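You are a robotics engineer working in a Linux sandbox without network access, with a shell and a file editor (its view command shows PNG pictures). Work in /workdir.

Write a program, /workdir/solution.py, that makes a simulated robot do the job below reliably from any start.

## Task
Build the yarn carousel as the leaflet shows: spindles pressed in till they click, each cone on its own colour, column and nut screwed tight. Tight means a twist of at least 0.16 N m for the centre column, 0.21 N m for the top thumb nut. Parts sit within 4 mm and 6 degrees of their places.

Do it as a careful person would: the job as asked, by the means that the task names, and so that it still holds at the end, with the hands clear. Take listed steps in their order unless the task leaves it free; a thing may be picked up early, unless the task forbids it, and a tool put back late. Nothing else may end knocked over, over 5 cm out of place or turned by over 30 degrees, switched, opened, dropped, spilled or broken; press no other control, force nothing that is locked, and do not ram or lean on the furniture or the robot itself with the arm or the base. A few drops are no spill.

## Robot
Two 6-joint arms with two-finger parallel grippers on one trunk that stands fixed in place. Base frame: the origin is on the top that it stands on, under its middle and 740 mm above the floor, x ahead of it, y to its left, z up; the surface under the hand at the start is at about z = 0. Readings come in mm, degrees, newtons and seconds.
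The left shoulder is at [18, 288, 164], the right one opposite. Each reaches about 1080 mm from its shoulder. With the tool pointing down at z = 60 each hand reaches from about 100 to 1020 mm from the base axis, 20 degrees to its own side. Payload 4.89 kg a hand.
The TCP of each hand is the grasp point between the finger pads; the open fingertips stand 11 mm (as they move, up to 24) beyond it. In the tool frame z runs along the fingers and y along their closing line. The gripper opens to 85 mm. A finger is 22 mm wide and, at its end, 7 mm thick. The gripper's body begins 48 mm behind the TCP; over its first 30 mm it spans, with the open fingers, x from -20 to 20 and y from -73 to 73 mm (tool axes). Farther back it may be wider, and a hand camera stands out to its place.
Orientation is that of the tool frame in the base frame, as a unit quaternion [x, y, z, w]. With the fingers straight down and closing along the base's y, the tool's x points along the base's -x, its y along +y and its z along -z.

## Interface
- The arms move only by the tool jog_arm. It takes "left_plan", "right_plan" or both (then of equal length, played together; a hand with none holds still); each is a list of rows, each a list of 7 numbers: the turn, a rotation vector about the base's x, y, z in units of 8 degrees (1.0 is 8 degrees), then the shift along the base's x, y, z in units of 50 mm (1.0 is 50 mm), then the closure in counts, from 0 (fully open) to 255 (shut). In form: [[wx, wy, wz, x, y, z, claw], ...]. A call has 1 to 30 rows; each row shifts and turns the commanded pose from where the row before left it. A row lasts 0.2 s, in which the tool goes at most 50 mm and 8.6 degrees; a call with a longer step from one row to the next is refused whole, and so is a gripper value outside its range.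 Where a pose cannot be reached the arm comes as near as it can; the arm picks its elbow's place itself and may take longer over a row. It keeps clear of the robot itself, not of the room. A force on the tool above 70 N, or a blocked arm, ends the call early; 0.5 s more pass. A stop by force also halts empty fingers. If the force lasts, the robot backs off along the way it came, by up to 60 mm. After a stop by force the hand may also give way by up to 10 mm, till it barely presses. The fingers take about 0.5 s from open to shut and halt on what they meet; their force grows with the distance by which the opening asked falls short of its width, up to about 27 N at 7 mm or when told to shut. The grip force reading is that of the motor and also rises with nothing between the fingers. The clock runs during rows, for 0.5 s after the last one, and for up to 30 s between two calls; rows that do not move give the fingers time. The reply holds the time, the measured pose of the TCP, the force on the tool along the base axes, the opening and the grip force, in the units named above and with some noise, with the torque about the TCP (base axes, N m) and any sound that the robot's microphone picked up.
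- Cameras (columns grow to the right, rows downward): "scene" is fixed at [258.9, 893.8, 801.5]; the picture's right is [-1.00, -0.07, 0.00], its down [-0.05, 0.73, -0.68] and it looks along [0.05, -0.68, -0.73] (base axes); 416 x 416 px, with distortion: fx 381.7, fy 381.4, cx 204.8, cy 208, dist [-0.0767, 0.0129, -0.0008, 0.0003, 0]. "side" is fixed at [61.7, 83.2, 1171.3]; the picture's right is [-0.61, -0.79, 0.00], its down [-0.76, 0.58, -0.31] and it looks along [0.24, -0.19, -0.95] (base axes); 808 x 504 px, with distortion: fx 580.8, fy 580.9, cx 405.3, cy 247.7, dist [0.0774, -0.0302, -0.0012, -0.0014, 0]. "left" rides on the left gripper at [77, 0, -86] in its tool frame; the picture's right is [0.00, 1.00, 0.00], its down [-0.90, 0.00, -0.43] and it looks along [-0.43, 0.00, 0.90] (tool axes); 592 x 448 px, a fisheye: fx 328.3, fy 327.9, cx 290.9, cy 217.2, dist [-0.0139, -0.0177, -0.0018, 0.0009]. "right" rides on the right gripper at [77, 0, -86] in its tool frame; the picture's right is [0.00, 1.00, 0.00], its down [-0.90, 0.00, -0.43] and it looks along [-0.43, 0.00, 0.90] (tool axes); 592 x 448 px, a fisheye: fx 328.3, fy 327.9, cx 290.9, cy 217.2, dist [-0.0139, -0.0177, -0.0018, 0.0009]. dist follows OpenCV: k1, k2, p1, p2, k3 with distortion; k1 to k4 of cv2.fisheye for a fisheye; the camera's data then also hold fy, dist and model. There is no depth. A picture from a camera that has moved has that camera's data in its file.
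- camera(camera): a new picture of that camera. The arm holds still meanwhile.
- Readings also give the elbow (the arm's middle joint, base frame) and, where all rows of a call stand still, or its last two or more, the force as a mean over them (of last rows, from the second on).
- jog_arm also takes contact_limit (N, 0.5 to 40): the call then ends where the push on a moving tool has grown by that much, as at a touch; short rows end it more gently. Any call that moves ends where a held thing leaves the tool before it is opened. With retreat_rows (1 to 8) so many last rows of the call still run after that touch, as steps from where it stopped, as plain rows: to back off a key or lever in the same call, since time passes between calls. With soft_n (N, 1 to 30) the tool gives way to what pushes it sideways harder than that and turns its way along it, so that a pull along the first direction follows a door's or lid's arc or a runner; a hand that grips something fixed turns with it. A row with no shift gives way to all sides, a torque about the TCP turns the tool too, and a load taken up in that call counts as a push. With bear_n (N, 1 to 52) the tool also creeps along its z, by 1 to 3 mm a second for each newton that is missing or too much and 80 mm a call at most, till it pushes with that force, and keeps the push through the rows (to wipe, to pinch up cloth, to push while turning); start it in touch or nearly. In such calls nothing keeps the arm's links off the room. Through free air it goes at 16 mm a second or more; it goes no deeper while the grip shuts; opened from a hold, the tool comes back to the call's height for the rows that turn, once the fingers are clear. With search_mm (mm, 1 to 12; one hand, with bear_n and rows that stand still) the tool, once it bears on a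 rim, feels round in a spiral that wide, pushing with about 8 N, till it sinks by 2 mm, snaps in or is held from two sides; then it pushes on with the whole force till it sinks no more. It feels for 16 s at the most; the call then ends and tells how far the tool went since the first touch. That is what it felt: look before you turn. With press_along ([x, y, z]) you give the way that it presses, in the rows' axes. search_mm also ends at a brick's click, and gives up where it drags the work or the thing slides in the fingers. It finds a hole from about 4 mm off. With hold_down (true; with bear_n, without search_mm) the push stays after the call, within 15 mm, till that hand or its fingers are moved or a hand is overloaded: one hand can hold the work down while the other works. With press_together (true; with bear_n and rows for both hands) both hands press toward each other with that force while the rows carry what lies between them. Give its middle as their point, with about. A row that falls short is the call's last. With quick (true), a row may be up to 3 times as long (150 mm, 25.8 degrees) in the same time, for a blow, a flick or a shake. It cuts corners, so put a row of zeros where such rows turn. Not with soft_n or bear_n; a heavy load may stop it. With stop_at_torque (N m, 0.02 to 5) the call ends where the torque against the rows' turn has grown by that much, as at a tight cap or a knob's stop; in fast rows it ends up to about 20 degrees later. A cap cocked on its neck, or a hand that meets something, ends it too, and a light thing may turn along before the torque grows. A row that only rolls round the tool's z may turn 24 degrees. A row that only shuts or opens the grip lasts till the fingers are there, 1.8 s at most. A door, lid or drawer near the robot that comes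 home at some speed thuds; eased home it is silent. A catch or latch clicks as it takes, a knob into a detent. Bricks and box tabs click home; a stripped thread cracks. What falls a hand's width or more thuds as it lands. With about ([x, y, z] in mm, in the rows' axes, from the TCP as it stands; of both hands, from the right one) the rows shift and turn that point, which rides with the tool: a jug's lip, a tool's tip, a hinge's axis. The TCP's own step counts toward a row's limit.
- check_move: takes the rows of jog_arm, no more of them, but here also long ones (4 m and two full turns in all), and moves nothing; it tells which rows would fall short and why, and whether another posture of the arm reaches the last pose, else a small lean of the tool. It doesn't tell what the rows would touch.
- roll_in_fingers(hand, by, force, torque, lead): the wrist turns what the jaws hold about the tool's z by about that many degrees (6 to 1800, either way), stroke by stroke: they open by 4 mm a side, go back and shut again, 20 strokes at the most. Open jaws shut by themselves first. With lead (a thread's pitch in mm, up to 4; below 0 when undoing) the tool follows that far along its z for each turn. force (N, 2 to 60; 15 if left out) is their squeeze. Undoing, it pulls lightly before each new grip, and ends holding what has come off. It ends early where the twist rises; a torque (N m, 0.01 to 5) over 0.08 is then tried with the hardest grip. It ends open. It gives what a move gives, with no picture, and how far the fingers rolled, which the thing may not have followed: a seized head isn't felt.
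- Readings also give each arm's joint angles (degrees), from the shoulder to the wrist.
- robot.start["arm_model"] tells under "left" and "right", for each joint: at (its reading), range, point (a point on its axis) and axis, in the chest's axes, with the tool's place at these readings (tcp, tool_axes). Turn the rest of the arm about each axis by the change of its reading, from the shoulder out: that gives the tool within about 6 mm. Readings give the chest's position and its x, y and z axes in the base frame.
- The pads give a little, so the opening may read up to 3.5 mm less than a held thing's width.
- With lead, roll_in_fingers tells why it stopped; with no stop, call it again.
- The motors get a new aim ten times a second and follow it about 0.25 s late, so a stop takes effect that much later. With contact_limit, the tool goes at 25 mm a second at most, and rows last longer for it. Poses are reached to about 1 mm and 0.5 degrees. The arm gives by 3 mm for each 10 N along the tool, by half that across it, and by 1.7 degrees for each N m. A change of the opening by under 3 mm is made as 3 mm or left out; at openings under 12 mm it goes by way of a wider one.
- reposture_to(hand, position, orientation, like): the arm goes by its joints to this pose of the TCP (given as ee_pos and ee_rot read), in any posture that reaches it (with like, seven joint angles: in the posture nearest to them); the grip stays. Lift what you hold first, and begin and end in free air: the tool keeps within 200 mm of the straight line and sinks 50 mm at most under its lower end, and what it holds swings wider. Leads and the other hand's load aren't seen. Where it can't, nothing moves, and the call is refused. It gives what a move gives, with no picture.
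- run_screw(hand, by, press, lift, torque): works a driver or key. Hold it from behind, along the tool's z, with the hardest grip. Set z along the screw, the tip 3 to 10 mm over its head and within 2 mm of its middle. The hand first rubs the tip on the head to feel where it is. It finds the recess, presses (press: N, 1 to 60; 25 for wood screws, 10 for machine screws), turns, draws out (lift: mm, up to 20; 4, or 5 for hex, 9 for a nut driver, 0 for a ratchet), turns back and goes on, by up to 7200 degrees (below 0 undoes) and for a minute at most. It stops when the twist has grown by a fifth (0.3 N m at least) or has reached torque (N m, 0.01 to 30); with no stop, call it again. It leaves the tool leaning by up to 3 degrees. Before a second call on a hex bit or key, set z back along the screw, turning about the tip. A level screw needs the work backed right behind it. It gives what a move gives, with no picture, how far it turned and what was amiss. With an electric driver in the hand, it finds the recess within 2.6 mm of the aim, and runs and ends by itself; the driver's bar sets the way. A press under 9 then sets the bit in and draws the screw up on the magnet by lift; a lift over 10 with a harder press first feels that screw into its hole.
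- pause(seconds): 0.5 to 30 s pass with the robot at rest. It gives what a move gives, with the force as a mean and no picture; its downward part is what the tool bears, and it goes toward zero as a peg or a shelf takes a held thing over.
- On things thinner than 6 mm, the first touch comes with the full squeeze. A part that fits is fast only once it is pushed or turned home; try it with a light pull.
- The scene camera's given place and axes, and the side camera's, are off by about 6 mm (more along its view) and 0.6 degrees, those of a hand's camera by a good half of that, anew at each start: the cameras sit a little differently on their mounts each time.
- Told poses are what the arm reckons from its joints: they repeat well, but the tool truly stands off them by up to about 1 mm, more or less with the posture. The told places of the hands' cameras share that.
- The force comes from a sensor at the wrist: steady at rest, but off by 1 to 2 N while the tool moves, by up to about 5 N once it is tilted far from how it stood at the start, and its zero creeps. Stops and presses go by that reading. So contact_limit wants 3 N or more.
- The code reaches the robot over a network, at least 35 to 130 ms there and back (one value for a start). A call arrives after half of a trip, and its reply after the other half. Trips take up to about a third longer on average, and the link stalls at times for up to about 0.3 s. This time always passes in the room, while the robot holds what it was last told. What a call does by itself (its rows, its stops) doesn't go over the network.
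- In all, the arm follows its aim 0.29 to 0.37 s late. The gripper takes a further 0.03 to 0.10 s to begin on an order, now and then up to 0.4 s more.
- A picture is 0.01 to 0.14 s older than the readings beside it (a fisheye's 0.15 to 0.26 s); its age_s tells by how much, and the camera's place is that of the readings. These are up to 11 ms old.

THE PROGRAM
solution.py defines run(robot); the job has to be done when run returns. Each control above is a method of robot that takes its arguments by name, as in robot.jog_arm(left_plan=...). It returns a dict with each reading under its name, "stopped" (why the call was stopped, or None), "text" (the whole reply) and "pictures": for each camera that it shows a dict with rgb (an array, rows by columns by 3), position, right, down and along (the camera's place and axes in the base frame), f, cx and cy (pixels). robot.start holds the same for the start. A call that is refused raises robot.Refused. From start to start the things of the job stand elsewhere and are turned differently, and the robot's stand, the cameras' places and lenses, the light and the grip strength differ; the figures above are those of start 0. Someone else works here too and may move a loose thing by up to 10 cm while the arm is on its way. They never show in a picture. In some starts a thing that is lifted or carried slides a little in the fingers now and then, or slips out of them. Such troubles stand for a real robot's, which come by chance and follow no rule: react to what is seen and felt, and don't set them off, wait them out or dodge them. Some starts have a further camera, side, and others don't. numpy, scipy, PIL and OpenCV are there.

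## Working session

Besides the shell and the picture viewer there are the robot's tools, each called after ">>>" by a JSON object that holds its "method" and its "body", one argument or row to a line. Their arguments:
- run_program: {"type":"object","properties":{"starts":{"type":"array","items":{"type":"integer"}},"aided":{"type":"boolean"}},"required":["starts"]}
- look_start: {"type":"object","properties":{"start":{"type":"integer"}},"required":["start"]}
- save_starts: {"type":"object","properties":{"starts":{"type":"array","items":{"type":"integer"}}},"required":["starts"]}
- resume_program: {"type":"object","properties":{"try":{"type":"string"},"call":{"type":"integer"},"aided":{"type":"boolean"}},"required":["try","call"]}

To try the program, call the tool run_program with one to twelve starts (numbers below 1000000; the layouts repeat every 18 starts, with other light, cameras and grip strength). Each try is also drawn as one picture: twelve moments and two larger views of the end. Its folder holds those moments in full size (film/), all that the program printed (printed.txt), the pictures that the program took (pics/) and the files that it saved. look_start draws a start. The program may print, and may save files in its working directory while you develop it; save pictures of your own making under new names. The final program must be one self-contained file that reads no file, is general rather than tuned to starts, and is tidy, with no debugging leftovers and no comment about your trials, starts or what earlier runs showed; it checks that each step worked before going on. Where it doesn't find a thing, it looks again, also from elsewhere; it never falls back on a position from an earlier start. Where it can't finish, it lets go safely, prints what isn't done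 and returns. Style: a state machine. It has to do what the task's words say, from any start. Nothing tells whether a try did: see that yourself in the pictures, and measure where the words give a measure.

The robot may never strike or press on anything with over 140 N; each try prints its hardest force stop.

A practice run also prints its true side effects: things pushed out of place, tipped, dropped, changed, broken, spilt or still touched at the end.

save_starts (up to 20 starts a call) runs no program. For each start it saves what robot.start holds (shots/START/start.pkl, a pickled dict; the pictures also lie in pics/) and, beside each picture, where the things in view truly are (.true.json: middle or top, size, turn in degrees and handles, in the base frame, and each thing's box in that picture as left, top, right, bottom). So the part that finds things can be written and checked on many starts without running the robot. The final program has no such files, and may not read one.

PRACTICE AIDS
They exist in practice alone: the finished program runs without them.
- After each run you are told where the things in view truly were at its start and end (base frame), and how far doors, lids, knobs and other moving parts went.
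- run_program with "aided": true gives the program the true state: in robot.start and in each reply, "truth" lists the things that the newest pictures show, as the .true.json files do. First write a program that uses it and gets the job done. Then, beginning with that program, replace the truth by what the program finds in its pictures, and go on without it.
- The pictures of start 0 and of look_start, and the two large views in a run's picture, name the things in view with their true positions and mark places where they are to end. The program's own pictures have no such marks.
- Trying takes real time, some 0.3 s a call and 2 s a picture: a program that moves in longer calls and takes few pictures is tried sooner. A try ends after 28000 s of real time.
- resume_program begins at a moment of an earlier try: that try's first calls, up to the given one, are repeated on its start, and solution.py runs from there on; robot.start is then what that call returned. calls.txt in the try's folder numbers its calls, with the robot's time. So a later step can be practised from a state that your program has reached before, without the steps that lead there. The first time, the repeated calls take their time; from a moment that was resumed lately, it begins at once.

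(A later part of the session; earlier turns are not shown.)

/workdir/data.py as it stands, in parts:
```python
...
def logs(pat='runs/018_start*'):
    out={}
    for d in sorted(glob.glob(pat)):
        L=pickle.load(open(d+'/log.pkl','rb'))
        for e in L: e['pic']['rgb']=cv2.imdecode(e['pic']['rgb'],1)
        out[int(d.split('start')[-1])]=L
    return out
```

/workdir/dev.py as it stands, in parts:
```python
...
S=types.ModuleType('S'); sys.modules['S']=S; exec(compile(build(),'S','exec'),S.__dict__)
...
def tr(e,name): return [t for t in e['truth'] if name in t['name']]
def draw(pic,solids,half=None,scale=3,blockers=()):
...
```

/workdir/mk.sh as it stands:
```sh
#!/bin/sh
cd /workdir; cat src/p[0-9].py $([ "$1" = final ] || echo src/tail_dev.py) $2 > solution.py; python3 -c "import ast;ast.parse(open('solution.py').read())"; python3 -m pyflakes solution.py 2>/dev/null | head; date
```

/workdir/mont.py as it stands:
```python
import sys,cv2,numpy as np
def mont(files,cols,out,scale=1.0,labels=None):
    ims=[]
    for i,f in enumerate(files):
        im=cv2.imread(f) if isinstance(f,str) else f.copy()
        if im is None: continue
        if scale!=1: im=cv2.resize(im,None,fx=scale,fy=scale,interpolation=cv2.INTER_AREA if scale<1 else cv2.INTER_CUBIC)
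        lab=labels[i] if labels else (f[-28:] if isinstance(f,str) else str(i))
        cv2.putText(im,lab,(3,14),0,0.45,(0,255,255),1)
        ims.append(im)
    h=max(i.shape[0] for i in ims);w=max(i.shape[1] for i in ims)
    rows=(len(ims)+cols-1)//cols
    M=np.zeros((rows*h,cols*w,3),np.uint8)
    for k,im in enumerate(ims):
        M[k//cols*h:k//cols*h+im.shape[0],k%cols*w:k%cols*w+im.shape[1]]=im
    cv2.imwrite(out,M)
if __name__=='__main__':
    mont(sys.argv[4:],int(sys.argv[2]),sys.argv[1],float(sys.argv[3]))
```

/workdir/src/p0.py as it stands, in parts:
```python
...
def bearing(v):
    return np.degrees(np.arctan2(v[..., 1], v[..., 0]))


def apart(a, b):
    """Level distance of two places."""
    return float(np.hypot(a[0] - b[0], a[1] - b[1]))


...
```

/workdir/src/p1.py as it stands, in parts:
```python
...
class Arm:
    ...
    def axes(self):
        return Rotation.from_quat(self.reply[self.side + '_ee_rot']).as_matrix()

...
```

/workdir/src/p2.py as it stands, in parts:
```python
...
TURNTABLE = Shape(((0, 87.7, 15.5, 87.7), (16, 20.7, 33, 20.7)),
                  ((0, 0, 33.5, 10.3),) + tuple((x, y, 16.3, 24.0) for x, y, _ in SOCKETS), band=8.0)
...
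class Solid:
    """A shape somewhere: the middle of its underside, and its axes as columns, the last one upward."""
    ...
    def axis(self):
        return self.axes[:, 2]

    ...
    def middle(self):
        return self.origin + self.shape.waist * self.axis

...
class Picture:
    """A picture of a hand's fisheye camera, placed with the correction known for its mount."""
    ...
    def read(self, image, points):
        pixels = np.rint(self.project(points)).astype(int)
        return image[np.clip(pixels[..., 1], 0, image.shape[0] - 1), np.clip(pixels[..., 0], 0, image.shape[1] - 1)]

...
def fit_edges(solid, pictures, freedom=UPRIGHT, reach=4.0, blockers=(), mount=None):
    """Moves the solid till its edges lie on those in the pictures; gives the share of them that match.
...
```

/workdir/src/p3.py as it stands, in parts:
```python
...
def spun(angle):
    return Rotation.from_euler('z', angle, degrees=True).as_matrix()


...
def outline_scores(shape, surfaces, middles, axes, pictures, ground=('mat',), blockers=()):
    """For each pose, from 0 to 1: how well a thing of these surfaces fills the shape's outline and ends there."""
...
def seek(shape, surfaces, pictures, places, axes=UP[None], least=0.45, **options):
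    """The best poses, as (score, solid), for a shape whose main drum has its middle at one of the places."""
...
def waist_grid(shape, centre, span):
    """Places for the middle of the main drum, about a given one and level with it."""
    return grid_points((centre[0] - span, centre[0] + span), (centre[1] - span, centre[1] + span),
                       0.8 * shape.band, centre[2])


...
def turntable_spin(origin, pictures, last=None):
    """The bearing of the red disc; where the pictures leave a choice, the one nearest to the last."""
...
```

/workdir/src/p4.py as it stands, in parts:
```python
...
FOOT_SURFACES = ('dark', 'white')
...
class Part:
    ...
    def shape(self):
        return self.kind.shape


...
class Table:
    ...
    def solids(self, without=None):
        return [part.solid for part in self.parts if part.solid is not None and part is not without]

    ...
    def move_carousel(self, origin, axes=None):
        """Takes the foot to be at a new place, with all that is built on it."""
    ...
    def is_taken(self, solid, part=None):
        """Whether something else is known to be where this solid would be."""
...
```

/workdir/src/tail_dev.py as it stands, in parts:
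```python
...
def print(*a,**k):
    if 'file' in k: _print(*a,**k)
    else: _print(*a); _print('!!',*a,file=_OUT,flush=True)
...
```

```bash
cd /workdir && cat src/p4.py src/tail_dev.py dev.py data.py
```

```text
# ---------------------------------------------------------------------------------------------
# What is known of the table
# ---------------------------------------------------------------------------------------------

@dataclass(frozen=True)
class Kind:
    """How a part is held and where it goes; heights are those of its underside, but for pinch.

    width: the opening at which the fingers hold it
    pinch: the height on the part down to which the fingers come
    bite: how far above that the middle of the grip lies
    entry, seat: where it meets its peg or socket, and where it comes to rest
    twist: the torque that it is screwed down with, in N m
    """
    shape: Shape
    width: float
    pinch: float
    bite: float
    entry: float
    seat: float
    twist: float = 0.0


KINDS = {
    'ring': Kind(RING, 53.7, 2.0, 3.5, 54.0, 12.0),
    'turntable': Kind(TURNTABLE, 41.5, 18.5, 9.0, 54.0, 20.0),
    'spindle': Kind(SPINDLE, 11.9, 58.0, 12.0, 36.0, 24.5),
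    'cone': Kind(CONE, 33.3, 28.0, 12.0, 111.5, 36.0),
    'column': Kind(COLUMN, 27.5, 64.0, 12.0, 68.0, 55.0, 0.3),
    'guide': Kind(GUIDE, 38.5, 10.5, 3.5, 183.0, 140.0),
    'pad': Kind(PAD, 41.0, 2.5, 8.0, 183.0, 156.0),
    'nut': Kind(NUT, 31.3, 3.0, 9.0, 183.0, 172.0, 0.32),
}
FOOT_SURFACES = ('dark', 'white')
RACK_TOP, RACK_PITCH, SPINDLE_IN_RACK = 27.0, 42.0, 12.0
TABLE = ((-20.0, 730.0), (-780.0, 780.0))


@dataclass(eq=False)
class Part:
    name: str
    kind: Kind
    surfaces: tuple
    socket: int = None
    solid: Solid = None
    home: bool = False
    setbacks: int = 0

    @property
    def shape(self):
        return self.kind.shape


def leaflet_parts():
    """The parts in the order of the leaflet."""
    return ([Part('thrust ring', KINDS['ring'], ('white',)), Part('turntable', KINDS['turntable'], ('wood',) + COLOURS)]
            + [Part(f'spindle on {colour}', KINDS['spindle'], ('wood',), i) for i, colour in enumerate(COLOURS)]
            + [Part(f'{colour} cone', KINDS['cone'], (colour,), i) for i, colour in enumerate(COLOURS)]
            + [Part('centre column', KINDS['column'], ('wood',)), Part('yarn guide', KINDS['guide'], ('wood',)),
               Part('felt pad', KINDS['pad'], ('pink',)), Part('thumb nut', KINDS['nut'], ('wood',))])


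class Table:
    def __init__(self, arms):
        self.parts = leaflet_parts()
        self.turntable = self.parts[1]
        self.foot = self.rack = self.easel = None
        self.fixed_posts = TRUNK_POSTS + [(*arm.base[:2], *size) for arm in arms for size in ((76, 100), (62, 235))]
        self.pictures = []

    def solids(self, without=None):
        return [part.solid for part in self.parts if part.solid is not None and part is not without]

    def posts(self, without=None):
        posts = self.fixed_posts + [post for solid in self.solids(without) for post in solid.posts()]
        if self.foot is not None:
            posts += self.foot.posts()
        if self.rack is not None:
            posts += [(*self.rack.point([0, 0, z])[:2], 27.0, RACK_TOP) for z in np.linspace(12, 248, 11)]
        return np.array(posts, float)

    def seat_of(self, part):
        """Where the middle of a part's underside belongs."""
        place = self.foot.origin if part.socket is None else self.turntable.solid.point(SOCKETS[part.socket])
        return np.array([place[0], place[1], part.kind.seat])

    def move_carousel(self, origin, axes=None):
        """Takes the foot to be at a new place, with all that is built on it."""
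        self.foot.origin = origin * [1, 1, 0]
        for part in self.parts:
            if part.home:
                part.solid = Solid(part.shape, self.seat_of(part), part.solid.axes)
                if part is self.turntable and axes is not None:
                    part.solid.axes = axes

    def is_taken(self, solid, part=None):
        """Whether something else is known to be where this solid would be."""
        if self.easel is not None and self.easel.gap(np.r_[solid.middle, 0.0][None, None])[0] < 5.0:
            return True
        radius = min(solid.shape.drums[0][1], 20.0)
        posts = self.posts(part)
        over = np.hypot(*(posts[:, :2] - solid.middle[:2]).T) < posts[:, 2] + 0.5 * radius
        return bool((over & (posts[:, 3] > solid.lowest + 5.0)).any())

    def recheck_carousel(self, picture, span=14.0, blockers=()):
        """Measures the foot, or the turntable once it is on, in a picture; tells whether that worked."""
        mounted = self.turntable.home
        solid, surfaces = (self.turntable.solid, self.turntable.surfaces) if mounted else (self.foot, FOOT_SURFACES)
        blockers = [*blockers, *self.solids(self.turntable)]
        guesses = [Solid(solid.shape, solid.origin, solid.axes)]
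        guesses += [guess for _, guess in seek(solid.shape, surfaces, [picture], waist_grid(solid.shape, solid.middle, span),
                                               least=0.3, blockers=blockers)[:1]]
        best, best_share = None, 0.6
        for guess in guesses:
            if mounted:
                guess.axes = spun(turntable_spin(guess.origin, [picture], bearing(solid.axes[:, 0])))
            share = fit_edges(guess, [picture], reach=6.0, blockers=blockers)
            if share > best_share + (0.05 if best else 0.0):
                best, best_share = guess, share
        if best is not None:
            self.move_carousel(best.origin, best.axes)
        return best is not None

    def recheck(self, part, picture, span):
        """Measures a loose part in a picture, near its last place and standing as it did; tells whether that worked."""
        last = part.solid
        blockers = [solid for solid in self.solids(part) if apart(solid.origin, last.origin) < 150]
        ground = ('mat',) if span > 30 else None
        for _, guess in seek(part.shape, part.surfaces, [picture], waist_grid(part.shape, last.middle, span),
                             last.axis[None], 0.4, ground=ground, blockers=blockers)[:3]:
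            if part is self.turntable:
                guess.axes = spun(turntable_spin(guess.origin, [picture]))
            share = fit_edges(guess, [picture], blockers=blockers)
            if share > 0.58 and (span < 30 or not self.is_taken(guess, part)):
                part.solid = guess
                return True
        return False

    def take_stock(self, pictures):
        """Finds the foot, the rack and all loose parts that stand upright in pictures of the whole table."""
        self.pictures = pictures
        self.easel = self.easel or find_easel(pictures)
        loose = [part for part in self.parts if not part.home]
        for part in loose:
            part.solid = None
        self.rack = None
        if not self.parts[0].home:
            self.foot = None
            feet = seek(FOOT, FOOT_SURFACES, pictures, grid_points(*TABLE, 6.0, FOOT.waist), least=0.7)
            self.foot = feet[0][1] if feet else None
            if self.foot is not None:
                fit_edges(self.foot, pictures)
        racks = seek(RACK, ('wood',), pictures, grid_points(*TABLE, 8.0, 13.0), toward(np.arange(0.0, 180.0, 3.0)))
        self.rack = racks[0][1] if racks else None
        sightings = []
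        for part in loose:
            if part.shape is not SPINDLE:
                places = grid_points(*TABLE, 0.9 * part.shape.band, part.shape.waist)
                found = [item for item in seek(part.shape, part.surfaces, pictures, places) if not self.is_taken(item[1])]
                sightings += [(score, part, solid) for score, solid in found[:4]]
        for score, part, solid in sorted(sightings, key=lambda sighting: -sighting[0]):
            if part.solid is None and not self.is_taken(solid):
                if part is self.turntable:
                    solid.axes = spun(turntable_spin(solid.origin, pictures))
                if score + fit_edges(solid, pictures, reach=3.0) > 0.9:
                    part.solid = solid
        if self.rack is not None:
            line = self.rack.point([[0, 0, z] for z in np.arange(0.0, 262.0, 2.0)])
            places = (line[:, None] + np.arange(-10.0, 10.1, 2.0)[:, None] * np.cross(UP, self.rack.axis)).reshape(-1, 3)
            places[:, 2] = SPINDLE_IN_RACK + SPINDLE.waist
            found = []
            for _, solid in seek(SPINDLE, ('wood',), pictures, places, least=0.7, ground=None):
                if all(apart(solid.origin, other.origin) > 0.75 * RACK_PITCH for other in found):
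                    found.append(solid)
            spindles = [part for part in loose if part.shape is SPINDLE]
            found = sorted(found[:len(spindles)], key=lambda solid: -solid.origin[1])
            for part, solid in zip(spindles, found):
                fit_edges(solid, pictures, reach=2.0)
                part.solid = solid


import pickle as _pk, time as _time, traceback as _tb
np.set_printoptions(precision=1,suppress=True,linewidth=200)
_LOG=[]; _J=[None]; _TR=[None]; _OUT=open('trace.txt','w')
def _p(*a): print(*a,file=_OUT,flush=True)
_print=print
def print(*a,**k):
    if 'file' in k: _print(*a,**k)
    else: _print(*a); _print('!!',*a,file=_OUT,flush=True)
_look=Arm.look
def _l(self):
    r=self.robot.camera(camera=self.side); d=r['pictures'][self.side]; j=_J[0]
    p=dict(d); p['rgb']=cv2.imencode('.png',d['rgb'])[1]
    import copy
    _LOG.append(dict(tag=j.state,part=j.part.name if j.part else None,side=self.side,pic=p,truth=r.get('truth'),place=self.place,axes=self.axes,opening=self.opening,mount=self.mount.copy(),tint=self.tint,
        held=None if j.held is None else (j.held.origin.copy(),j.held.axes.copy()),foot=None if j.table.foot is None else j.table.foot.origin.copy(),
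        parts={q.name:(q.home,None if q.solid is None else (q.solid.origin.copy(),q.solid.axes.copy())) for q in j.table.parts}))
    _TR[0]=r.get('truth'); _p('   pic',len(_LOG)-1)
    return Picture(d,self.mount,self.place,self.axes,self.opening,self.tint)
Arm.look=_l
class _R:
    def __init__(s,r): s.r=r; s.start=r.start; s.Refused=r.Refused; s.n=0; s.checks=0
    def __getattr__(s,k):
        f=getattr(s.r,k)
        def g(**a):
            s.n+=1; o=f(**a)
            if k=='check_move':
                s.checks+=1
                if 'short' in o['text']: _p('      check',[x[:130] for x in o['text'].split('\n') if 'short' in x])
            elif k!='camera':
                h='left' if ('left_plan' in a or a.get('hand')=='left') else 'right'
                ex=[x[:150] for x in o['text'].split('\n') if not x.startswith(('t:','left_','right_','chest','stops so','left joints','right joints'))]
                opts={q:v for q,v in a.items() if 'plan' not in q and q!='hand'}
                if ex or opts: _p('     ',s.n,h,o['t'],o[h+'_ee_pos'],'F',o[h+'_wrist_force'],'op',o[h+'_opening'],list(opts.values()),' / '.join(ex).replace('the force on the tool changed by as much as was asked; the commanded pose now lies on the row\'s line, as far along as the tool got','CONTACT'))
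            return o
        return g
class _Job(Job):
    def enter(s,state):
        s.state=state.__name__; t=_time.process_time()
        _p(s.robot.n,s.state,s.part.name if s.part else '',s.arm.side,s.arm.pose)
        try: return state()
        finally:
            if s.held is not None and s.state in('take','align','insert','slide_home','press'): _p('      held',s.held.origin,round(righting_pitch(s.held.axis),1),'under',round(s.underside(),1),'op',s.arm.opening)
            if s.state=='verify': _p('      verify',getattr(s,'report',None))
            if s.state=='calibrate': _p([(a.mount[:3],np.degrees(a.mount[3:])*10) for a in s.arms])
            if _time.process_time()-t>3: _p('      cpu',round(_time.process_time()-t))
def run(robot):
    j=_J[0]=_Job(_R(robot))
    try: j.run()
    except Exception: print(_tb.format_exc()[-1500:])
    _pk.dump(_LOG,open('log.pkl','wb'))
import os,glob,pickle,cv2,numpy as np,types
def build(parts=None):
    parts=parts or sorted(glob.glob('/workdir/src/p[0-9].py'))
    return ''.join(open(p).read() for p in parts)
import sys
S=types.ModuleType('S'); sys.modules['S']=S; exec(compile(build(),'S','exec'),S.__dict__)
from data import logs
from mont import mont
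def P(e,mount=None): return S.Picture(e['pic'],np.zeros(6) if mount is None else mount,e['place'],e['axes'],e['opening'])
def tr(e,name): return [t for t in e['truth'] if name in t['name']]
def draw(pic,solids,half=None,scale=3,blockers=()):
    im=cv2.resize(np.clip(pic.rgb[:,:,::-1]*130/np.percentile(pic.rgb,70),0,255).astype(np.uint8),None,fx=scale,fy=scale,interpolation=cv2.INTER_CUBIC)
    for s in solids:
        p,_=s.edges(pic.eye); ok=pic.shows(p,blockers)
        for (u,v),o in zip((pic.project(p)+.5)*scale-.5,ok):
            if abs(u)<1e4 and abs(v)<1e4: cv2.circle(im,(int(round(u*16)),int(round(v*16))),16,(0,0,255) if o else (255,128,0),-1,cv2.LINE_AA,4)
    if half:
        c=((pic.project(solids[0].point([0,0,solids[0].shape.height/2]))+.5)*scale).astype(int); h=half*scale
        im=cv2.copyMakeBorder(im,h,h,h,h,0)[max(c[1],0):c[1]+2*h,max(c[0],0):c[0]+2*h]
    return im
import pickle,cv2,glob,numpy as np
def logs(pat='runs/018_start*'):
    out={}
    for d in sorted(glob.glob(pat)):
        L=pickle.load(open(d+'/log.pkl','rb'))
        for e in L: e['pic']['rgb']=cv2.imdecode(e['pic']['rgb'],1)
        out[int(d.split('start')[-1])]=L
    return out
```

```bash
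cd /workdir && cat src/p5.py
```

```text
# ---------------------------------------------------------------------------------------------
# Grips
# ---------------------------------------------------------------------------------------------

FINGER_HALF_WIDTH = 11.0
LEAST_GAP = 3.0


def grip_pose(part, yaw, pitch):
    """The pose at which the middle of the pads' contact lies on the part's axis."""
    kind, solid = part.kind, part.solid
    if solid.upright:
        contact, depth = solid.point([0, 0, kind.pinch + kind.bite]), kind.bite
    else:
        contact = solid.middle
        depth = float(np.clip(contact[2] - solid.lowest - 1.5, 3.0, 12.0))
    lean, side = np.radians(max(abs(pitch), 0.01)), 1.0 if pitch < 0 else -1.0
    inset = (min(depth / np.tan(lean), 2 * FINGER_HALF_WIDTH * np.cos(lean)) - depth * np.tan(lean)) / 2
    corner = contact - depth * UP + side * inset * toward(yaw)
    axes = axes_of(pose_at(corner, yaw, pitch))
    return pose_at(corner + axes @ [side * FINGER_HALF_WIDTH, 0.0, -fingertip(kind.width)], yaw, pitch)


def look_pose(part, grip):
    """The pose on the way to a grip at which the fingertips are still well above the part."""
    top = max(post[3] for post in part.solid.posts())
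    lean = np.radians(grip[4])
    return backed_off(grip, (top + 25.0 - grip[2]) / np.cos(lean) + fingertip(part.kind.width))


def approach_opening(part):
    return min(part.kind.width + 22.0, FULL_OPENING)


def in_tool(solid, place, axes):
    return Solid(solid.shape, (solid.origin - place) @ axes, axes.T @ solid.axes)


def in_room(held, place, axes):
    return Solid(held.shape, place + axes @ held.origin, axes @ held.axes)


def righting_pitch(axis):
    """The pitch at which an axis given in the tool frame points up."""
    return float(np.degrees(np.arctan2(-axis[0], -axis[2])))


def putting_pose(held, place, yaw):
    """The pose at which the held part stands upright with its underside at the place."""
    pose = pose_at(place, yaw, righting_pitch(held.axis))
    return shifted(pose, -axes_of(pose) @ held.origin)


# ---------------------------------------------------------------------------------------------
# The job, as a state machine: each state is a method that returns the next one
# ---------------------------------------------------------------------------------------------

SURVEY_STATIONS = ((300, 25), (470, 5), (480, -28), (330, -45), (300, -80))
SURVEY_HEIGHT, PARKING = 390.0, (380, 15, 400.0)
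HOVER = 25.0
MOST_SETBACKS = 9


class Job:
    def __init__(self, robot):
        self.robot = robot
        self.arms = [Arm(robot, 'left'), Arm(robot, 'right')]
        self.table = Table(self.arms)
        self.part = self.held = self.grip = self.spot = None
        self.yaw = 0.0
        self.surveys = 0

    def run(self):
        state = self.rise
        while state is not None:
            try:
                state = self.enter(state)
            except Setback as setback:
                print(f'{self.part.name if self.part else "start"}: {setback}')
                state = self.recover

    def enter(self, state):
        return state()

    # ----- helpers -----

    def other(self, arm):
        return self.arms[arm is self.arms[0]]

    def obstacles(self, arm, without=None, parked=True):
        other = self.other(arm)
        return Obstacles(self.table.posts(without), self.table.easel,
                         other.balls(other.station(*PARKING) if parked else other.pose))

    def load_balls(self, arm):
        """The hand with what it holds."""
        hand = hand_balls(max(arm.opening, arm.asked_opening))
        return hand if self.held is None or arm is not self.arm else np.vstack([hand, self.held.balls()])

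    def go(self, arm, goal, rest=3):
        """Takes an arm to a pose; tells whether there was a way."""
        legs = arm.route_to(goal, self.load_balls(arm), self.obstacles(arm, parked=False))
        if legs is not None and not arm.follow(legs, rest=rest):
            raise Setback('the arm was stopped on its way')
        return legs is not None

    def park(self, arm):
        goal = arm.station(*PARKING)
        if np.linalg.norm(arm.place - goal[:3]) > 20.0 and not self.go(arm, goal, rest=0):
            arm.line(shifted(arm.pose, 60.0 * UP))
            if not self.go(arm, goal, rest=0):
                raise Setback('no way to park the other arm')

    def take_over(self, arm):
        self.park(self.other(arm))
        self.arm = arm

    def holding(self):
        return abs(self.arm.opening - self.part.kind.width) < 0.12 * self.part.kind.width + 3.0

    def move(self, goal, **options):
        """A short straight move that has to go through."""
        if not self.arm.line(goal, **options):
            raise Setback('the hand was stopped')

    def underside(self):
        return in_room(self.held, self.arm.place, self.arm.axes).origin[2]

    def survey_pictures(self):
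        pictures = []
        for arm in self.arms:
            self.take_over(arm)
            arm.asked_opening = FULL_OPENING
            for radius, angle in SURVEY_STATIONS:
                shift = 11.0 * (self.surveys % 3)
                if self.go(arm, arm.station(radius - shift, angle + shift, SURVEY_HEIGHT - 2 * shift, -25.0)):
                    pictures.append((arm, arm.look()))
            arm.tint = np.median([picture.tint for owner, picture in pictures if owner is arm], 0)
        self.surveys += 1
        return pictures

    # ----- getting to know the table -----

    def rise(self):
        for arm in self.arms:
            arm.line(pose_at([*arm.place[:2], PARKING[2]], arm.pose[3]))
        self.park(self.arms[0])
        return self.first_survey

    def first_survey(self):
        self.first_pictures = self.survey_pictures()
        self.table.take_stock([picture for _, picture in self.first_pictures])
        if self.table.foot is not None and self.table.easel is not None:
            return self.calibrate
        return self.first_survey if self.surveys < 3 else self.finish

    def calibrate(self):
        """Corrects each camera's place on its hand by views of the foot from several sides."""
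        for arm in self.arms[::-1]:
            self.take_over(arm)
            if not any(self.calibrate_camera(arm) for _ in range(3)):
                print(f'the {arm.side} camera keeps its told place')
        for arm, picture in self.first_pictures:
            picture.remount(arm.mount)
        foot = self.table.foot
        self.table.take_stock([picture for _, picture in self.first_pictures])
        self.table.foot = foot
        return self.choose

    def calibrate_camera(self, arm):
        foot, pictures = self.table.foot, []
        heading = arm.posture(pose_at(foot.origin, 0.0)[None])[0][0]
        for turn, height, pitch in ((0, 150, -20), (0, 250, 0), (-85, 145, 0), (85, 145, 0)):
            last = foot.origin
            if any(self.go(arm, pose_at(last + (height + more) * UP, heading + turn, pitch)) for more in (0, 40, 80)):
                pictures.append(arm.look())
                found = seek(FOOT, FOOT_SURFACES, pictures[-1:], waist_grid(FOOT, foot.middle, 130.0))
                if found and apart(found[0][1].origin, last) > 20.0:
                    foot.origin = found[0][1].origin
                    return False
        mount, guess = arm.mount.copy(), Solid(FOOT, foot.origin)
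        fit_edges(guess, pictures, reach=16.0, mount=mount)
        if len(pictures) < 3 or fit_edges(guess, pictures, mount=mount) < 0.75:
            return False
        arm.mount, foot.origin = mount, guess.origin
        return True

    def survey(self):
        self.table.take_stock([picture for _, picture in self.survey_pictures()])
        return self.choose

    # ----- taking a part -----

    def choose(self):
        self.part = next((part for part in self.table.parts if not part.home), None)
        if self.part is None:
            return self.finish
        if self.part.solid is None:
            self.part.setbacks += 3
            return self.survey if self.part.setbacks <= MOST_SETBACKS else self.finish
        return self.approach

    def grip_choices(self):
        """Grips with room for the hand, as (arm, yaw, pitch), the best first."""
        part, choices = self.part, []
        balls = np.vstack([hand_balls(approach_opening(part)), hand_balls(part.kind.width)[7:]])
        if part.solid.upright:
            turns = [(yaw, pitch) for yaw in np.arange(0.0, 360.0, 15.0) for pitch in (0.0, -15.0, -30.0, -45.0)]
        else:
            turns = [(bearing(part.solid.axis) + half, pitch) for half in (0.0, 180.0) for pitch in np.arange(-60.0, 46.0, 7.5)]
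        grips = np.array([grip_pose(part, *turn) for turn in turns])
        looks = np.array([look_pose(part, grip) for grip in grips])
        putting = np.array([righting_pitch(part.solid.axis @ axes) for axes in axes_of(grips)])
        for arm in self.arms:
            obstacles = self.obstacles(arm, part)
            gaps = np.min([arm.gaps(poses, balls, obstacles) for poses in (grips, (grips + looks) / 2, looks)], 0)
            costs = (np.abs(grips[:, 4]) + np.abs(putting) + 3.0 * np.maximum(18.0 - gaps, 0.0)
                     + 0.06 * np.abs(arm.posture(grips)[1]) + 0.03 * apart(part.solid.origin, arm.base)
                     + 4.0 * (arm is not self.arm))
            usable = (gaps >= LEAST_GAP) & (putting > -63.0) & (putting < 48.0)
            choices += [(costs[i], arm, *turns[i]) for i in np.flatnonzero(usable)]
        return [choice[1:] for choice in sorted(choices, key=lambda choice: choice[0])]

    def approach(self):
        """Brings a hand over the part, on a grip that the arm can make."""
        part, refusals = self.part, []
        for arm, yaw, pitch in self.grip_choices():
            if refusals.count((arm, pitch)) < 4:
                self.take_over(arm)
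                if part is self.table.turntable and not refusals:
                    self.look_at_foot()
                self.grip = grip_pose(part, yaw, pitch)
                arm.asked_opening = approach_opening(part)
                tight = shifted(self.grip, 6.0 * unit(arm.base * [1, 1, 0] - self.grip[:3]))
                legs = arm.route_to(look_pose(part, self.grip), self.load_balls(arm), self.obstacles(arm), (self.grip, tight))
                if legs is None:
                    refusals.append((arm, pitch))
                elif arm.follow(legs, rest=3):
                    return self.aim
                else:
                    raise Setback('the arm was stopped on its way')
        raise Setback('no grip can be reached')

    def look_at_foot(self):
        """The turntable will hide the foot from the hand that carries it, so that hand looks first."""
        arm = self.arm
        for _ in range(3):
            last = self.table.foot.origin
            heading = arm.posture(pose_at(last, 0.0)[None])[0][0]
            if (self.go(arm, pose_at(last + 130.0 * UP, heading)) and self.table.recheck_carousel(arm.look(), 130.0)
                    and apart(last, self.table.foot.origin) < 10.0):
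                return
        raise Setback('the foot is not seen')

    def aim(self):
        """Looks at the part from just above; it may have been moved meanwhile."""
        part, last = self.part, self.part.solid.origin
        picture = self.arm.look()
        if not (self.table.recheck(part, picture, 12.0) or self.table.recheck(part, picture, 120.0)):
            part.solid = None
            raise Setback('it is not where it was')
        if apart(last, part.solid.origin) > 8.0:
            return self.approach
        self.grip = grip_pose(part, *self.grip[3:])
        return self.take

    def take(self):
        arm, part = self.arm, self.part
        self.move(look_pose(part, self.grip))
        for attempt in range(3):
            self.move(self.grip, step=5.0, rest=3, contact_limit=8.0)
            if not self.table.recheck(part, arm.look(), 8.0):
                raise Setback('it is not between the fingers')
            self.grip = grip_pose(part, *self.grip[3:])
            if np.linalg.norm(self.grip[:3] - arm.place) < 1.6:
                break
        held = in_tool(part.solid, arm.place, arm.axes)
        held.origin[1] = 0.0
        arm.set_opening(part.kind.width - 1.5 if part.shape is PAD else 0.0, rest=6)
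        if not self.holding():
            raise Setback(f'the fingers shut at {arm.opening:.0f} mm')
        self.held, part.solid = held, None
        self.move(shifted(arm.pose, 30.0 * UP), step=12.0)
        return self.carry

    # ----- putting it in its place -----

    def free_spots(self):
        """Bare places on the mat, where the held part can be set down and taken again from straight above."""
        arm, radius = self.arm, self.part.shape.radius
        places = grid_points((100, 520), (-680, 680), 20.0)
        rim = places[:, None] + (radius + 15.0) * toward(np.arange(8) * 45.0)
        bare = np.any([picture.is_of(('mat',), rim) for picture in self.table.pictures], 0).all(1)
        column = np.c_[places, np.full(len(places), radius)][:, None]
        room = np.minimum(gap_to_posts(column, self.table.posts()), self.table.easel.gap(column) - 30.0)
        room = np.minimum(room, np.hypot(*(places - self.table.foot.origin)[:, :2].T) - 110.0 - radius)
        reach = np.hypot(*(places - arm.base)[:, :2].T)
        costs = np.hypot(*(places - arm.place)[:, :2].T) + 6.0 * np.maximum(55.0 - room, 0.0)
        return places[[i for i in np.argsort(costs) if bare[i] and room[i] > 12.0 and 290.0 < reach[i] < 700.0]]

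    def bring(self, place, hover, lowest):
        """Carries the held part over a place, turned so that it can come down there; tells whether it did."""
        arm, balls = self.arm, hand_balls(self.part.kind.width + 14.0)
        obstacles = self.obstacles(arm)
        yaws = np.arange(0.0, 360.0, 10.0)
        lows = np.array([putting_pose(self.held, [*place[:2], lowest], yaw) for yaw in yaws])
        highs = lows + [0, 0, hover - lowest, 0, 0]
        gaps = np.minimum(arm.gaps(lows, balls, obstacles), arm.gaps(highs, balls, obstacles))
        rolls, roll_now = arm.posture(lows)[1], arm.posture(arm.pose[None])[1][0]
        costs = (3.0 * np.maximum(15.0 - gaps, 0.0) + 0.03 * np.abs(rolls - roll_now)
                 + (0.3 if self.part.kind.twist else 0.04) * np.abs(rolls))
        for i in [i for i in np.argsort(costs) if gaps[i] >= 0.0][:8]:
            legs = arm.route_to(highs[i], self.load_balls(arm), obstacles, (lows[i],))
            if legs is not None:
                self.yaw = yaws[i]
                if not arm.follow(legs, step=32.0, rest=3):
                    raise Setback('the carry was cut short')
                return True
        return False

    def carry(self):
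        kind = self.part.kind
        if abs(righting_pitch(self.held.axis)) > 10.0 and kind.shape is not SPINDLE:
            return self.set_down
        if not self.bring(self.table.seat_of(self.part), kind.entry + HOVER + 14.0 * (kind.entry == 54.0), kind.seat):
            raise Setback('no way to its place')
        return self.align

    def set_down(self):
        """Stands the held part on a bare place of the mat."""
        arm, part = self.arm, self.part
        for spot in self.free_spots()[:40:4]:
            if self.bring(spot, 14.0, 0.0):
                self.recheck_held(arm.look())
                self.move(putting_pose(self.held, spot + 6.0 * UP, self.yaw), step=10.0)
                arm.lower(14.0, 1.2, 4.0)
                part.solid = Solid(part.shape, spot)
                self.let_go()
                return self.choose
        raise Setback('no bare place to set it down')

    def recheck_held(self, picture):
        """Measures how the part sits in the fingers, where it may have slid or tipped."""
        place, axes = picture.tcp, picture.tool_axes
        best, best_share = None, 0.45
        pads = place + axes[:, 2] * (fingertip(self.part.kind.width) - 0.5 * self.part.kind.bite)
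        for slide in (0.0, 4.0, 8.0, 13.0):
            guess = in_room(self.held, place - slide * UP, axes)
            tip = np.r_[np.cross(axes[:, 1], guess.origin - pads), axes[:, 1]]
            freedom = np.array([np.r_[0.7 * axes[:, 0], 0, 0, 0], np.r_[0.4 * axes[:, 1], 0, 0, 0],
                                np.r_[2.0 * UP, 0, 0, 0], 0.03 * tip, np.r_[0, 0, 0, 0.1 * guess.axis]]).T
            share = fit_edges(guess, [picture], freedom, reach=5.0)
            if share > best_share + (0.06 if best else 0.0):
                best, best_share = guess, share
        if best is not None:
            self.held = in_tool(best, place, axes)

    def align(self):
        """Looks at the held part and at its place in one picture."""
        arm, table = self.arm, self.table
        if not self.holding():
            raise Setback('it has left the fingers')
        picture, last = arm.look(), table.seat_of(self.part)
        self.recheck_held(picture)
        if self.part is not table.turntable:
            blockers = [in_room(self.held, arm.place, arm.axes)]
            if not any(table.recheck_carousel(picture, span, blockers) for span in (10.0, 120.0)):
                raise Setback('the carousel is not seen')
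        return self.carry if apart(last, table.seat_of(self.part)) > 12.0 else self.insert

    def insert(self):
        """Lowers the part onto its peg or into its socket, and feels for the hole where it meets the rim."""
        arm, kind = self.arm, self.part.kind
        place = self.table.seat_of(self.part)
        arm.settle(putting_pose(self.held, [*place[:2], kind.entry + 4.0], self.yaw))
        engaged = kind.entry - (3.0 if kind.twist else 5.0)
        arm.lower(self.underside() - engaged + 2.0, 1.2, 5.0)
        if self.underside() > engaged:
            arm.line(arm.pose, rest=10, bear_n=6.0, search_mm=4.0, press_along=[0, 0, -1])
        if not self.holding():
            raise Setback('it has left the fingers')
        if self.underside() > engaged:
            raise Setback('it did not go in')
        return self.screw if kind.twist else self.press if kind.shape is SPINDLE else self.slide_home

    def slide_home(self):
        arm, kind = self.arm, self.part.kind
        arm.lower(self.underside() - kind.seat - 5.0, 4.0, 9.0)
        arm.lower(self.underside() - kind.seat + 3.0, 1.2, 5.0)
        if self.underside() > kind.seat + 2.5:
            arm.lower(self.underside() - kind.seat + 3.0, 1.5, 10.0)
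        if self.holding() and self.underside() > kind.seat + 4.0:
            raise Setback('it stuck on the way down')
        return self.release

    def press(self):
        """Presses a spindle in till it clicks, if need be with the shut fingers on its top."""
        arm, kind = self.arm, self.part.kind
        arm.lower(self.underside() - kind.seat + 9.0, 1.0, 20.0)
        if 'snap' not in str(arm.reply.get('heard')):
            raise Setback('it did not click')
        arm.adopt_pose()
        return self.release

    def screw(self):
        arm, kind = self.arm, self.part.kind
        arm.lower(self.underside() - kind.seat, 1.0, 4.0)
        for _ in range(4):
            arm.reply = self.robot.roll_in_fingers(hand=arm.side, by=1440, force=20, torque=kind.twist, lead=1.25)
            arm.adopt_pose()
            if 'torque asked' in str(arm.reply['stopped']) and arm.reply['fingers rolled'] < 10:
                return self.release
        raise Setback('it does not come tight')

    def let_go(self):
        """Opens the fingers and takes the hand up and clear."""
        arm = self.arm
        top = max(post[3] for post in self.part.solid.posts())
        self.held = None
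        arm.set_opening(max(arm.opening, min(self.part.kind.width + 14.0, FULL_OPENING)), rest=4)
        arm.adopt_pose()
        arm.line(shifted(arm.pose, (top + 45.0 - arm.place[2]) * UP), step=20.0, rest=3)

    def release(self):
        part = self.part
        part.solid = Solid(part.shape, self.table.seat_of(part), spun(bearing(in_room(self.held, self.arm.place, self.arm.axes).axes[:, 0])))
        part.home = True
        self.let_go()
        return self.verify

    def verify(self):
        """Checks in a picture that the part sits at its place."""
        part, picture = self.part, self.arm.look()
        seen = self.table.recheck_carousel(picture)
        guess = Solid(part.shape, part.solid.origin, part.solid.axes)
        share = fit_edges(guess, [picture], np.diag([0.5, 0.5, 3.0, 0.01, 0.01, 0.0]), blockers=self.table.solids(part))
        self.report = (seen, share, guess.origin - part.solid.origin)
        return self.choose

    # ----- when a step fails -----

    def recover(self):
        return self.finish

    def finish(self):
        missing = [part.name for part in self.table.parts if not part.home]
        print('Not done: ' + ', '.join(missing) if missing else 'The carousel is built.')
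        return None


def run(robot):
    Job(robot).run()
```

```bash
cd /workdir && ls runs | tail -5 && cat runs/019_start24/trace.txt | tail -50; cat runs/019_start25/trace.txt | tail -20; nproc
```

```text
018_start21
018_start22
018_start23
019_start24
019_start25
   pic 7
   pic 8
   pic 9
      cpu 11
38 calibrate  right [ 112.1 -124.6  390.    80.   -25. ]
   pic 10
   pic 11
   pic 12
   pic 13
   pic 14
   pic 15
   pic 16
   pic 17
[(array([ 1.4,  0.7, -1.2]), array([-0. ,  5.5,  2.8])), (array([1.8, 0.8, 6.1]), array([1.7, 5.5, 0.8]))]
      cpu 12
64 choose  left [248.3  46.6 145.   40.5   0. ]
64 approach thrust ring left [248.3  46.6 145.   40.5   0. ]
66 aim thrust ring left [487.6 406.2  52.1  15.    0. ]
   pic 18
67 take thrust ring left [487.6 406.2  52.1  15.    0. ]
      69 left 116.7 [487.8, 406.4, 21.7] F [-0.2, 0.7, 0.1] op 76.3 [8.0] 
   pic 19
      held [-0.   0.  21.7] -0.1 under 29.8 op 51.7
72 carry thrust ring left [487.5 406.6  52.1  15.    0. ]
74 align thrust ring left [248.   44.3 114.7 -50.   -0.1]
   pic 20
      held [-0.  -0.2 21.9] -0.7 under 92.1 op 51.7
75 insert thrust ring left [248.   44.3 114.7 -50.   -0.1]
      79 left 134.8 [248.6, 44.7, 68.3] F [-0.5, 0.4, 0.0] op 51.7 [5.0] 
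      held [-0.  -0.2 21.9] -0.7 under 46.4 op 51.7
79 slide_home thrust ring left [247.9  44.8  69.3 -50.   -0.7]
      80 left 137.5 [248.7, 44.7, 39.3] F [-0.6, 0.3, 0.3] op 51.7 [9.0] 
      81 left 139.7 [248.7, 44.8, 34.0] F [-0.8, 0.6, 0.5] op 51.7 [5.0] stopped in row 8 (left hand): the force on the tool changed by as much as was asked; the commanded pose now lies on the row's line, as far along as th
      held [-0.  -0.2 21.9] -0.7 under 12.1 op 51.7
81 release thrust ring left [248.7  44.8  34.  -50.2  -0.5]
83 verify thrust ring left [248.7  44.8  64.  -50.2  -0.5]
   pic 21
      verify (True, 0.7311827956989247, array([0.4, 0.3, 0.4]))
84 choose thrust ring left [248.7  44.8  64.  -50.2  -0.5]
84 approach turntable left [248.7  44.8  64.  -50.2  -0.5]
   pic 22
89 aim turntable left [306.6 282.9  80.1   0.    0. ]
   pic 23
90 take turntable left [306.6 282.9  80.1   0.    0. ]
      92 left 154.0 [305.8, 283.7, 40.7] F [-0.5, 0.4, 0.0] op 63.6 [8.0] 
   pic 24
!! turntable: it is not between the fingers
93 recover turntable left [306.4 283.3  40.6   0.    0. ]
93 finish turntable left [306.4 283.3  40.6   0.    0. ]
!! Not done: turntable, spindle on red, spindle on orange, spindle on yellow, spindle on green, spindle on blue, spindle on purple, red cone, orange cone, yellow cone, green cone, blue cone, purple cone, centre column, yarn guide, felt pad, thumb nut
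79 slide_home thrust ring left [242.3  75.9  69.1 -40.   -0.1]
      80 left 131.9 [242.1, 75.6, 38.8] F [-0.2, 0.1, 0.3] op 53.6 [9.0] 
      81 left 134.1 [242.4, 75.5, 33.7] F [-0.3, -0.4, 0.8] op 53.6 [5.0] stopped in row 8 (left hand): the force on the tool changed by as much as was asked; the commanded pose now lies on the row's line, as far along as th
      held [ 0.6 -1.  21.8] -0.1 under 11.9 op 53.6
81 release thrust ring left [242.4  75.5  33.7 -40.   -0. ]
83 verify thrust ring left [242.4  75.4  64.  -40.   -0.4]
   pic 21
      verify (True, 0.7634408602150538, array([-0.1, -0.2,  0.2]))
84 choose thrust ring left [242.4  75.4  64.  -40.   -0.4]
84 approach turntable left [242.4  75.4  64.  -40.   -0.4]
   pic 22
89 aim turntable left [255.3 501.4  79.4  45.  -15. ]
   pic 23
90 take turntable left [255.3 501.4  79.4  45.  -15. ]
      92 left 149.5 [248.6, 493.7, 42.3] F [-0.3, 0.1, 0.8] op 63.6 [8.0] 
   pic 24
!! turntable: it is not between the fingers
93 recover turntable left [248.8 493.4  42.7  45.  -15. ]
93 finish turntable left [248.8 493.4  42.7  45.  -15. ]
!! Not done: turntable, spindle on red, spindle on orange, spindle on yellow, spindle on green, spindle on blue, spindle on purple, red cone, orange cone, yellow cone, green cone, blue cone, purple cone, centre column, yarn guide, felt pad, thumb nut
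2
```

```bash
cd /workdir && cat > t5.py <<'E'
from dev import *
np.set_printoptions(precision=1,suppress=True,linewidth=200)
ims=[]
for k,L in logs('runs/019_start*').items():
    for e in L[-2:]:
        pic=S.Picture(e['pic'],e['mount'],e['place'],e['axes'],e['opening'],e['tint'])
        h,(o,a)=e['parts']['turntable']
        s=S.Solid(S.TURNTABLE,o,a)
        sh=S.fit_edges(s,[pic])
        print(k,e['tag'],o,s.origin,sh,[t for t in tr(e,'turntable')][:1])
        ims.append(draw(pic,[s],scale=1))
cv2.imwrite('v/a.png',np.vstack([np.hstack(ims[:2]),np.hstack(ims[2:])]))
E
python3 t5.py
```

```text
24 aim [306.6 282.9   0. ] [306.4 283.3   0. ] 0.7193460490463215 [{'name': 'turntable', 'centre': [306.0, 284.0, 17.0], 'size': [176.0, 176.0, 34.0], 'yaw': 16.0, 'tilt': 0, 'foot_top_z': [0.0, 34.0]}]
24 take [306.4 283.3   0. ] [306.5 283.2   0. ] 0.6472303206997084 [{'name': 'turntable', 'centre': [306.0, 284.0, 17.0], 'size': [176.0, 176.0, 34.0], 'yaw': 16.0, 'tilt': 0, 'foot_top_z': [0.0, 34.0]}]
25 aim [245.2 491.3   0. ] [245.6 490.2   0. ] 0.7377049180327869 [{'name': 'turntable', 'centre': [246.0, 490.0, 17.0], 'size': [176.0, 176.0, 34.0], 'yaw': -5.0, 'tilt': 0, 'foot_top_z': [0.0, 34.0]}]
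25 take [245.6 490.2   0. ] [245.9 489.9   0. ] 0.6890243902439024 [{'name': 'turntable', 'centre': [246.0, 490.0, 17.0], 'size': [176.0, 176.0, 34.0], 'yaw': -5.0, 'tilt': 0, 'foot_top_z': [0.0, 34.0]}]
```

View /workdir/v/a.png

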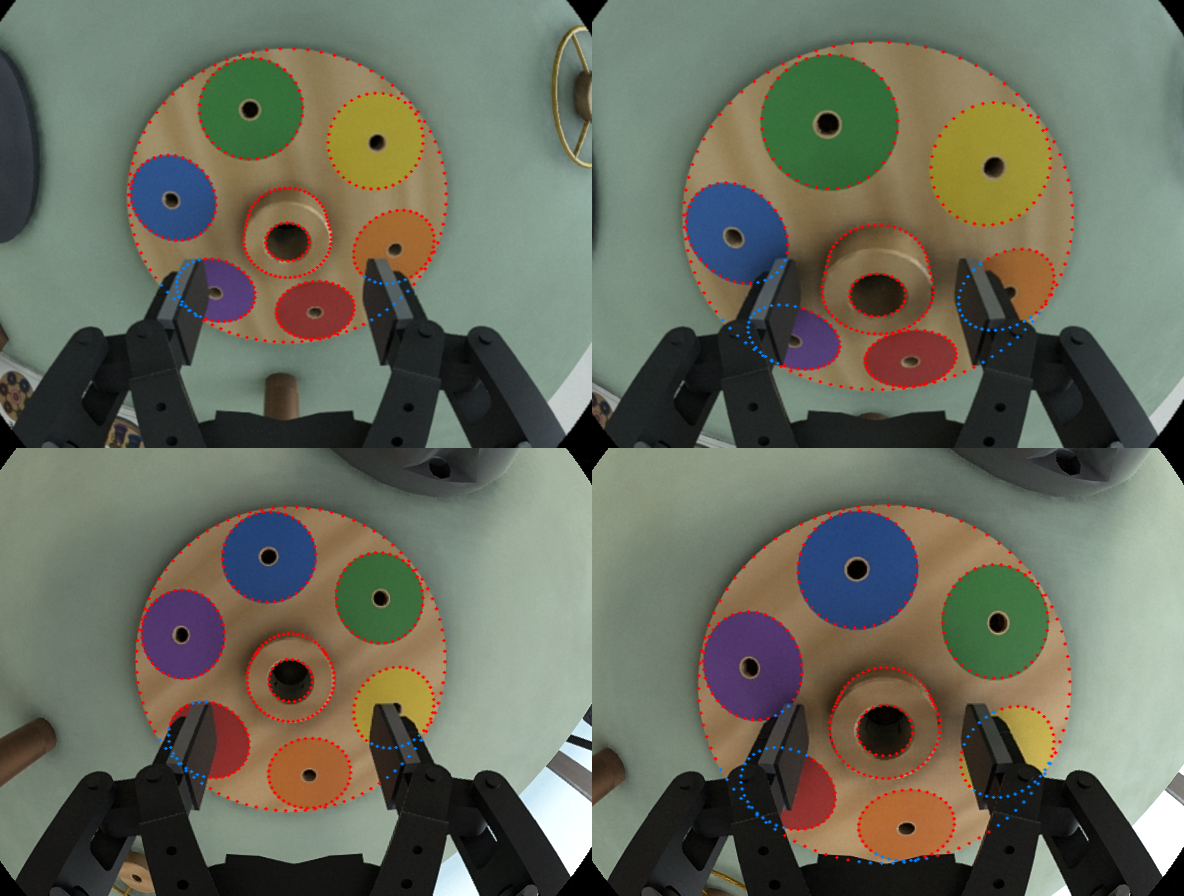

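```bash
cd /workdir && python3 - <<'E'
import re
p='src/p4.py'; s=open(p).read()
a=s.index("    def recheck_carousel"); b=s.index("    def take_stock")
new='''    def measure(self, last, surfaces, picture, span, blockers, ground=('mat',)):
        """A thing as a picture shows it, up to span from its last place and standing as it did; or None."""
        found = seek(last.shape, surfaces, [picture], waist_grid(last.shape, last.middle, span), last.axis[None],
                     0.35, ground=ground, blockers=blockers)
        loose_reach = last.shape.band * picture.focus[0] / np.linalg.norm(last.middle - picture.eye)
        guesses = [(Solid(last.shape, last.origin, last.axes), 6.0)] + [(guess, loose_reach) for _, guess in found[:3]]
        best, best_share = None, 0.55
        for guess, reach in guesses:
            if guess.shape is TURNTABLE:
                guess.axes = spun(turntable_spin(guess.origin, [picture], bearing(last.axes[:, 0])))
            share = fit_edges(guess, [picture], reach=reach, blockers=blockers)
            filled = outline_scores(guess.shape, surfaces, guess.middle[None], guess.axis[None], [picture], ground, blockers)
            if share > best_share + (0.05 if best else 0.0) and filled[0] > 0.3:
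                best, best_share = guess, share
        return best

    def recheck_carousel(self, picture, span=14.0, blockers=()):
        """Measures the foot, or the turntable once it is on, in a picture; tells whether that worked."""
        last, surfaces = (self.turntable.solid, self.turntable.surfaces) if self.turntable.home else (self.foot, FOOT_SURFACES)
        found = self.measure(last, surfaces, picture, span, [*blockers, *self.solids(self.turntable)])
        if found is not None:
            self.move_carousel(found.origin, found.axes)
        return found is not None

    def recheck(self, part, picture, span):
        """Measures a loose part in a picture; tells whether that worked."""
        blockers = [solid for solid in self.solids(part) if apart(solid.origin, part.solid.origin) < 150]
        found = self.measure(part.solid, part.surfaces, picture, span, blockers, ('mat',) if span > 30 else None)
        if found is None or span > 30 and self.is_taken(found, part):
            return False
        part.solid = found
        return True

'''
open(p,'w').write(s[:a]+new+s[b:])
E
cat > t5.py <<'E'
from dev import *
np.set_printoptions(precision=1,suppress=True,linewidth=200)
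def table_of(e):
    T=S.Table([])
    for p in T.parts:
        h,v=e['parts'][p.name]; p.home=h
        if v: p.solid=S.Solid(p.shape,*v)
    T.foot=S.Solid(S.FOOT,e['foot']); return T
def PP(e): return S.Picture(e['pic'],e['mount'],e['place'],e['axes'],e['opening'],e['tint'])
if __name__=='__main__':
  for k,L in logs('runs/019_start*').items():
    for e in L[-7:]:
        T=table_of(e); p=[p for p in T.parts if p.name==e['part']][0]
        if e['tag'] in('aim','take'): print(k,e['tag'],T.recheck(p,PP(e),8),p.solid.origin)
        else: print(k,e['tag'],T.recheck_carousel(PP(e),14),T.foot.origin)
E
python3 t5.py; ./mk.sh
```

```text
24 aim True [487.5 406.6   0. ]
24 take True [487.7 406.7   0. ]
24 align True [247.7  44.3   0. ]
24 verify True [247.9  44.2   0. ]
24 approach True [248.   44.5   0. ]
24 aim True [306.4 283.3   0. ]
24 take True [306.5 283.2   0. ]
25 aim True [485.1 143.    0. ]
25 take True [484.9 143.1   0. ]
25 align True [241.1  75.6   0. ]
25 verify True [241.2  75.4   0. ]
25 approach True [241.4  75.9   0. ]
25 aim True [245.6 490.3   0. ]
25 take True [245.9 489.9   0. ]
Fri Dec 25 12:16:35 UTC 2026
```

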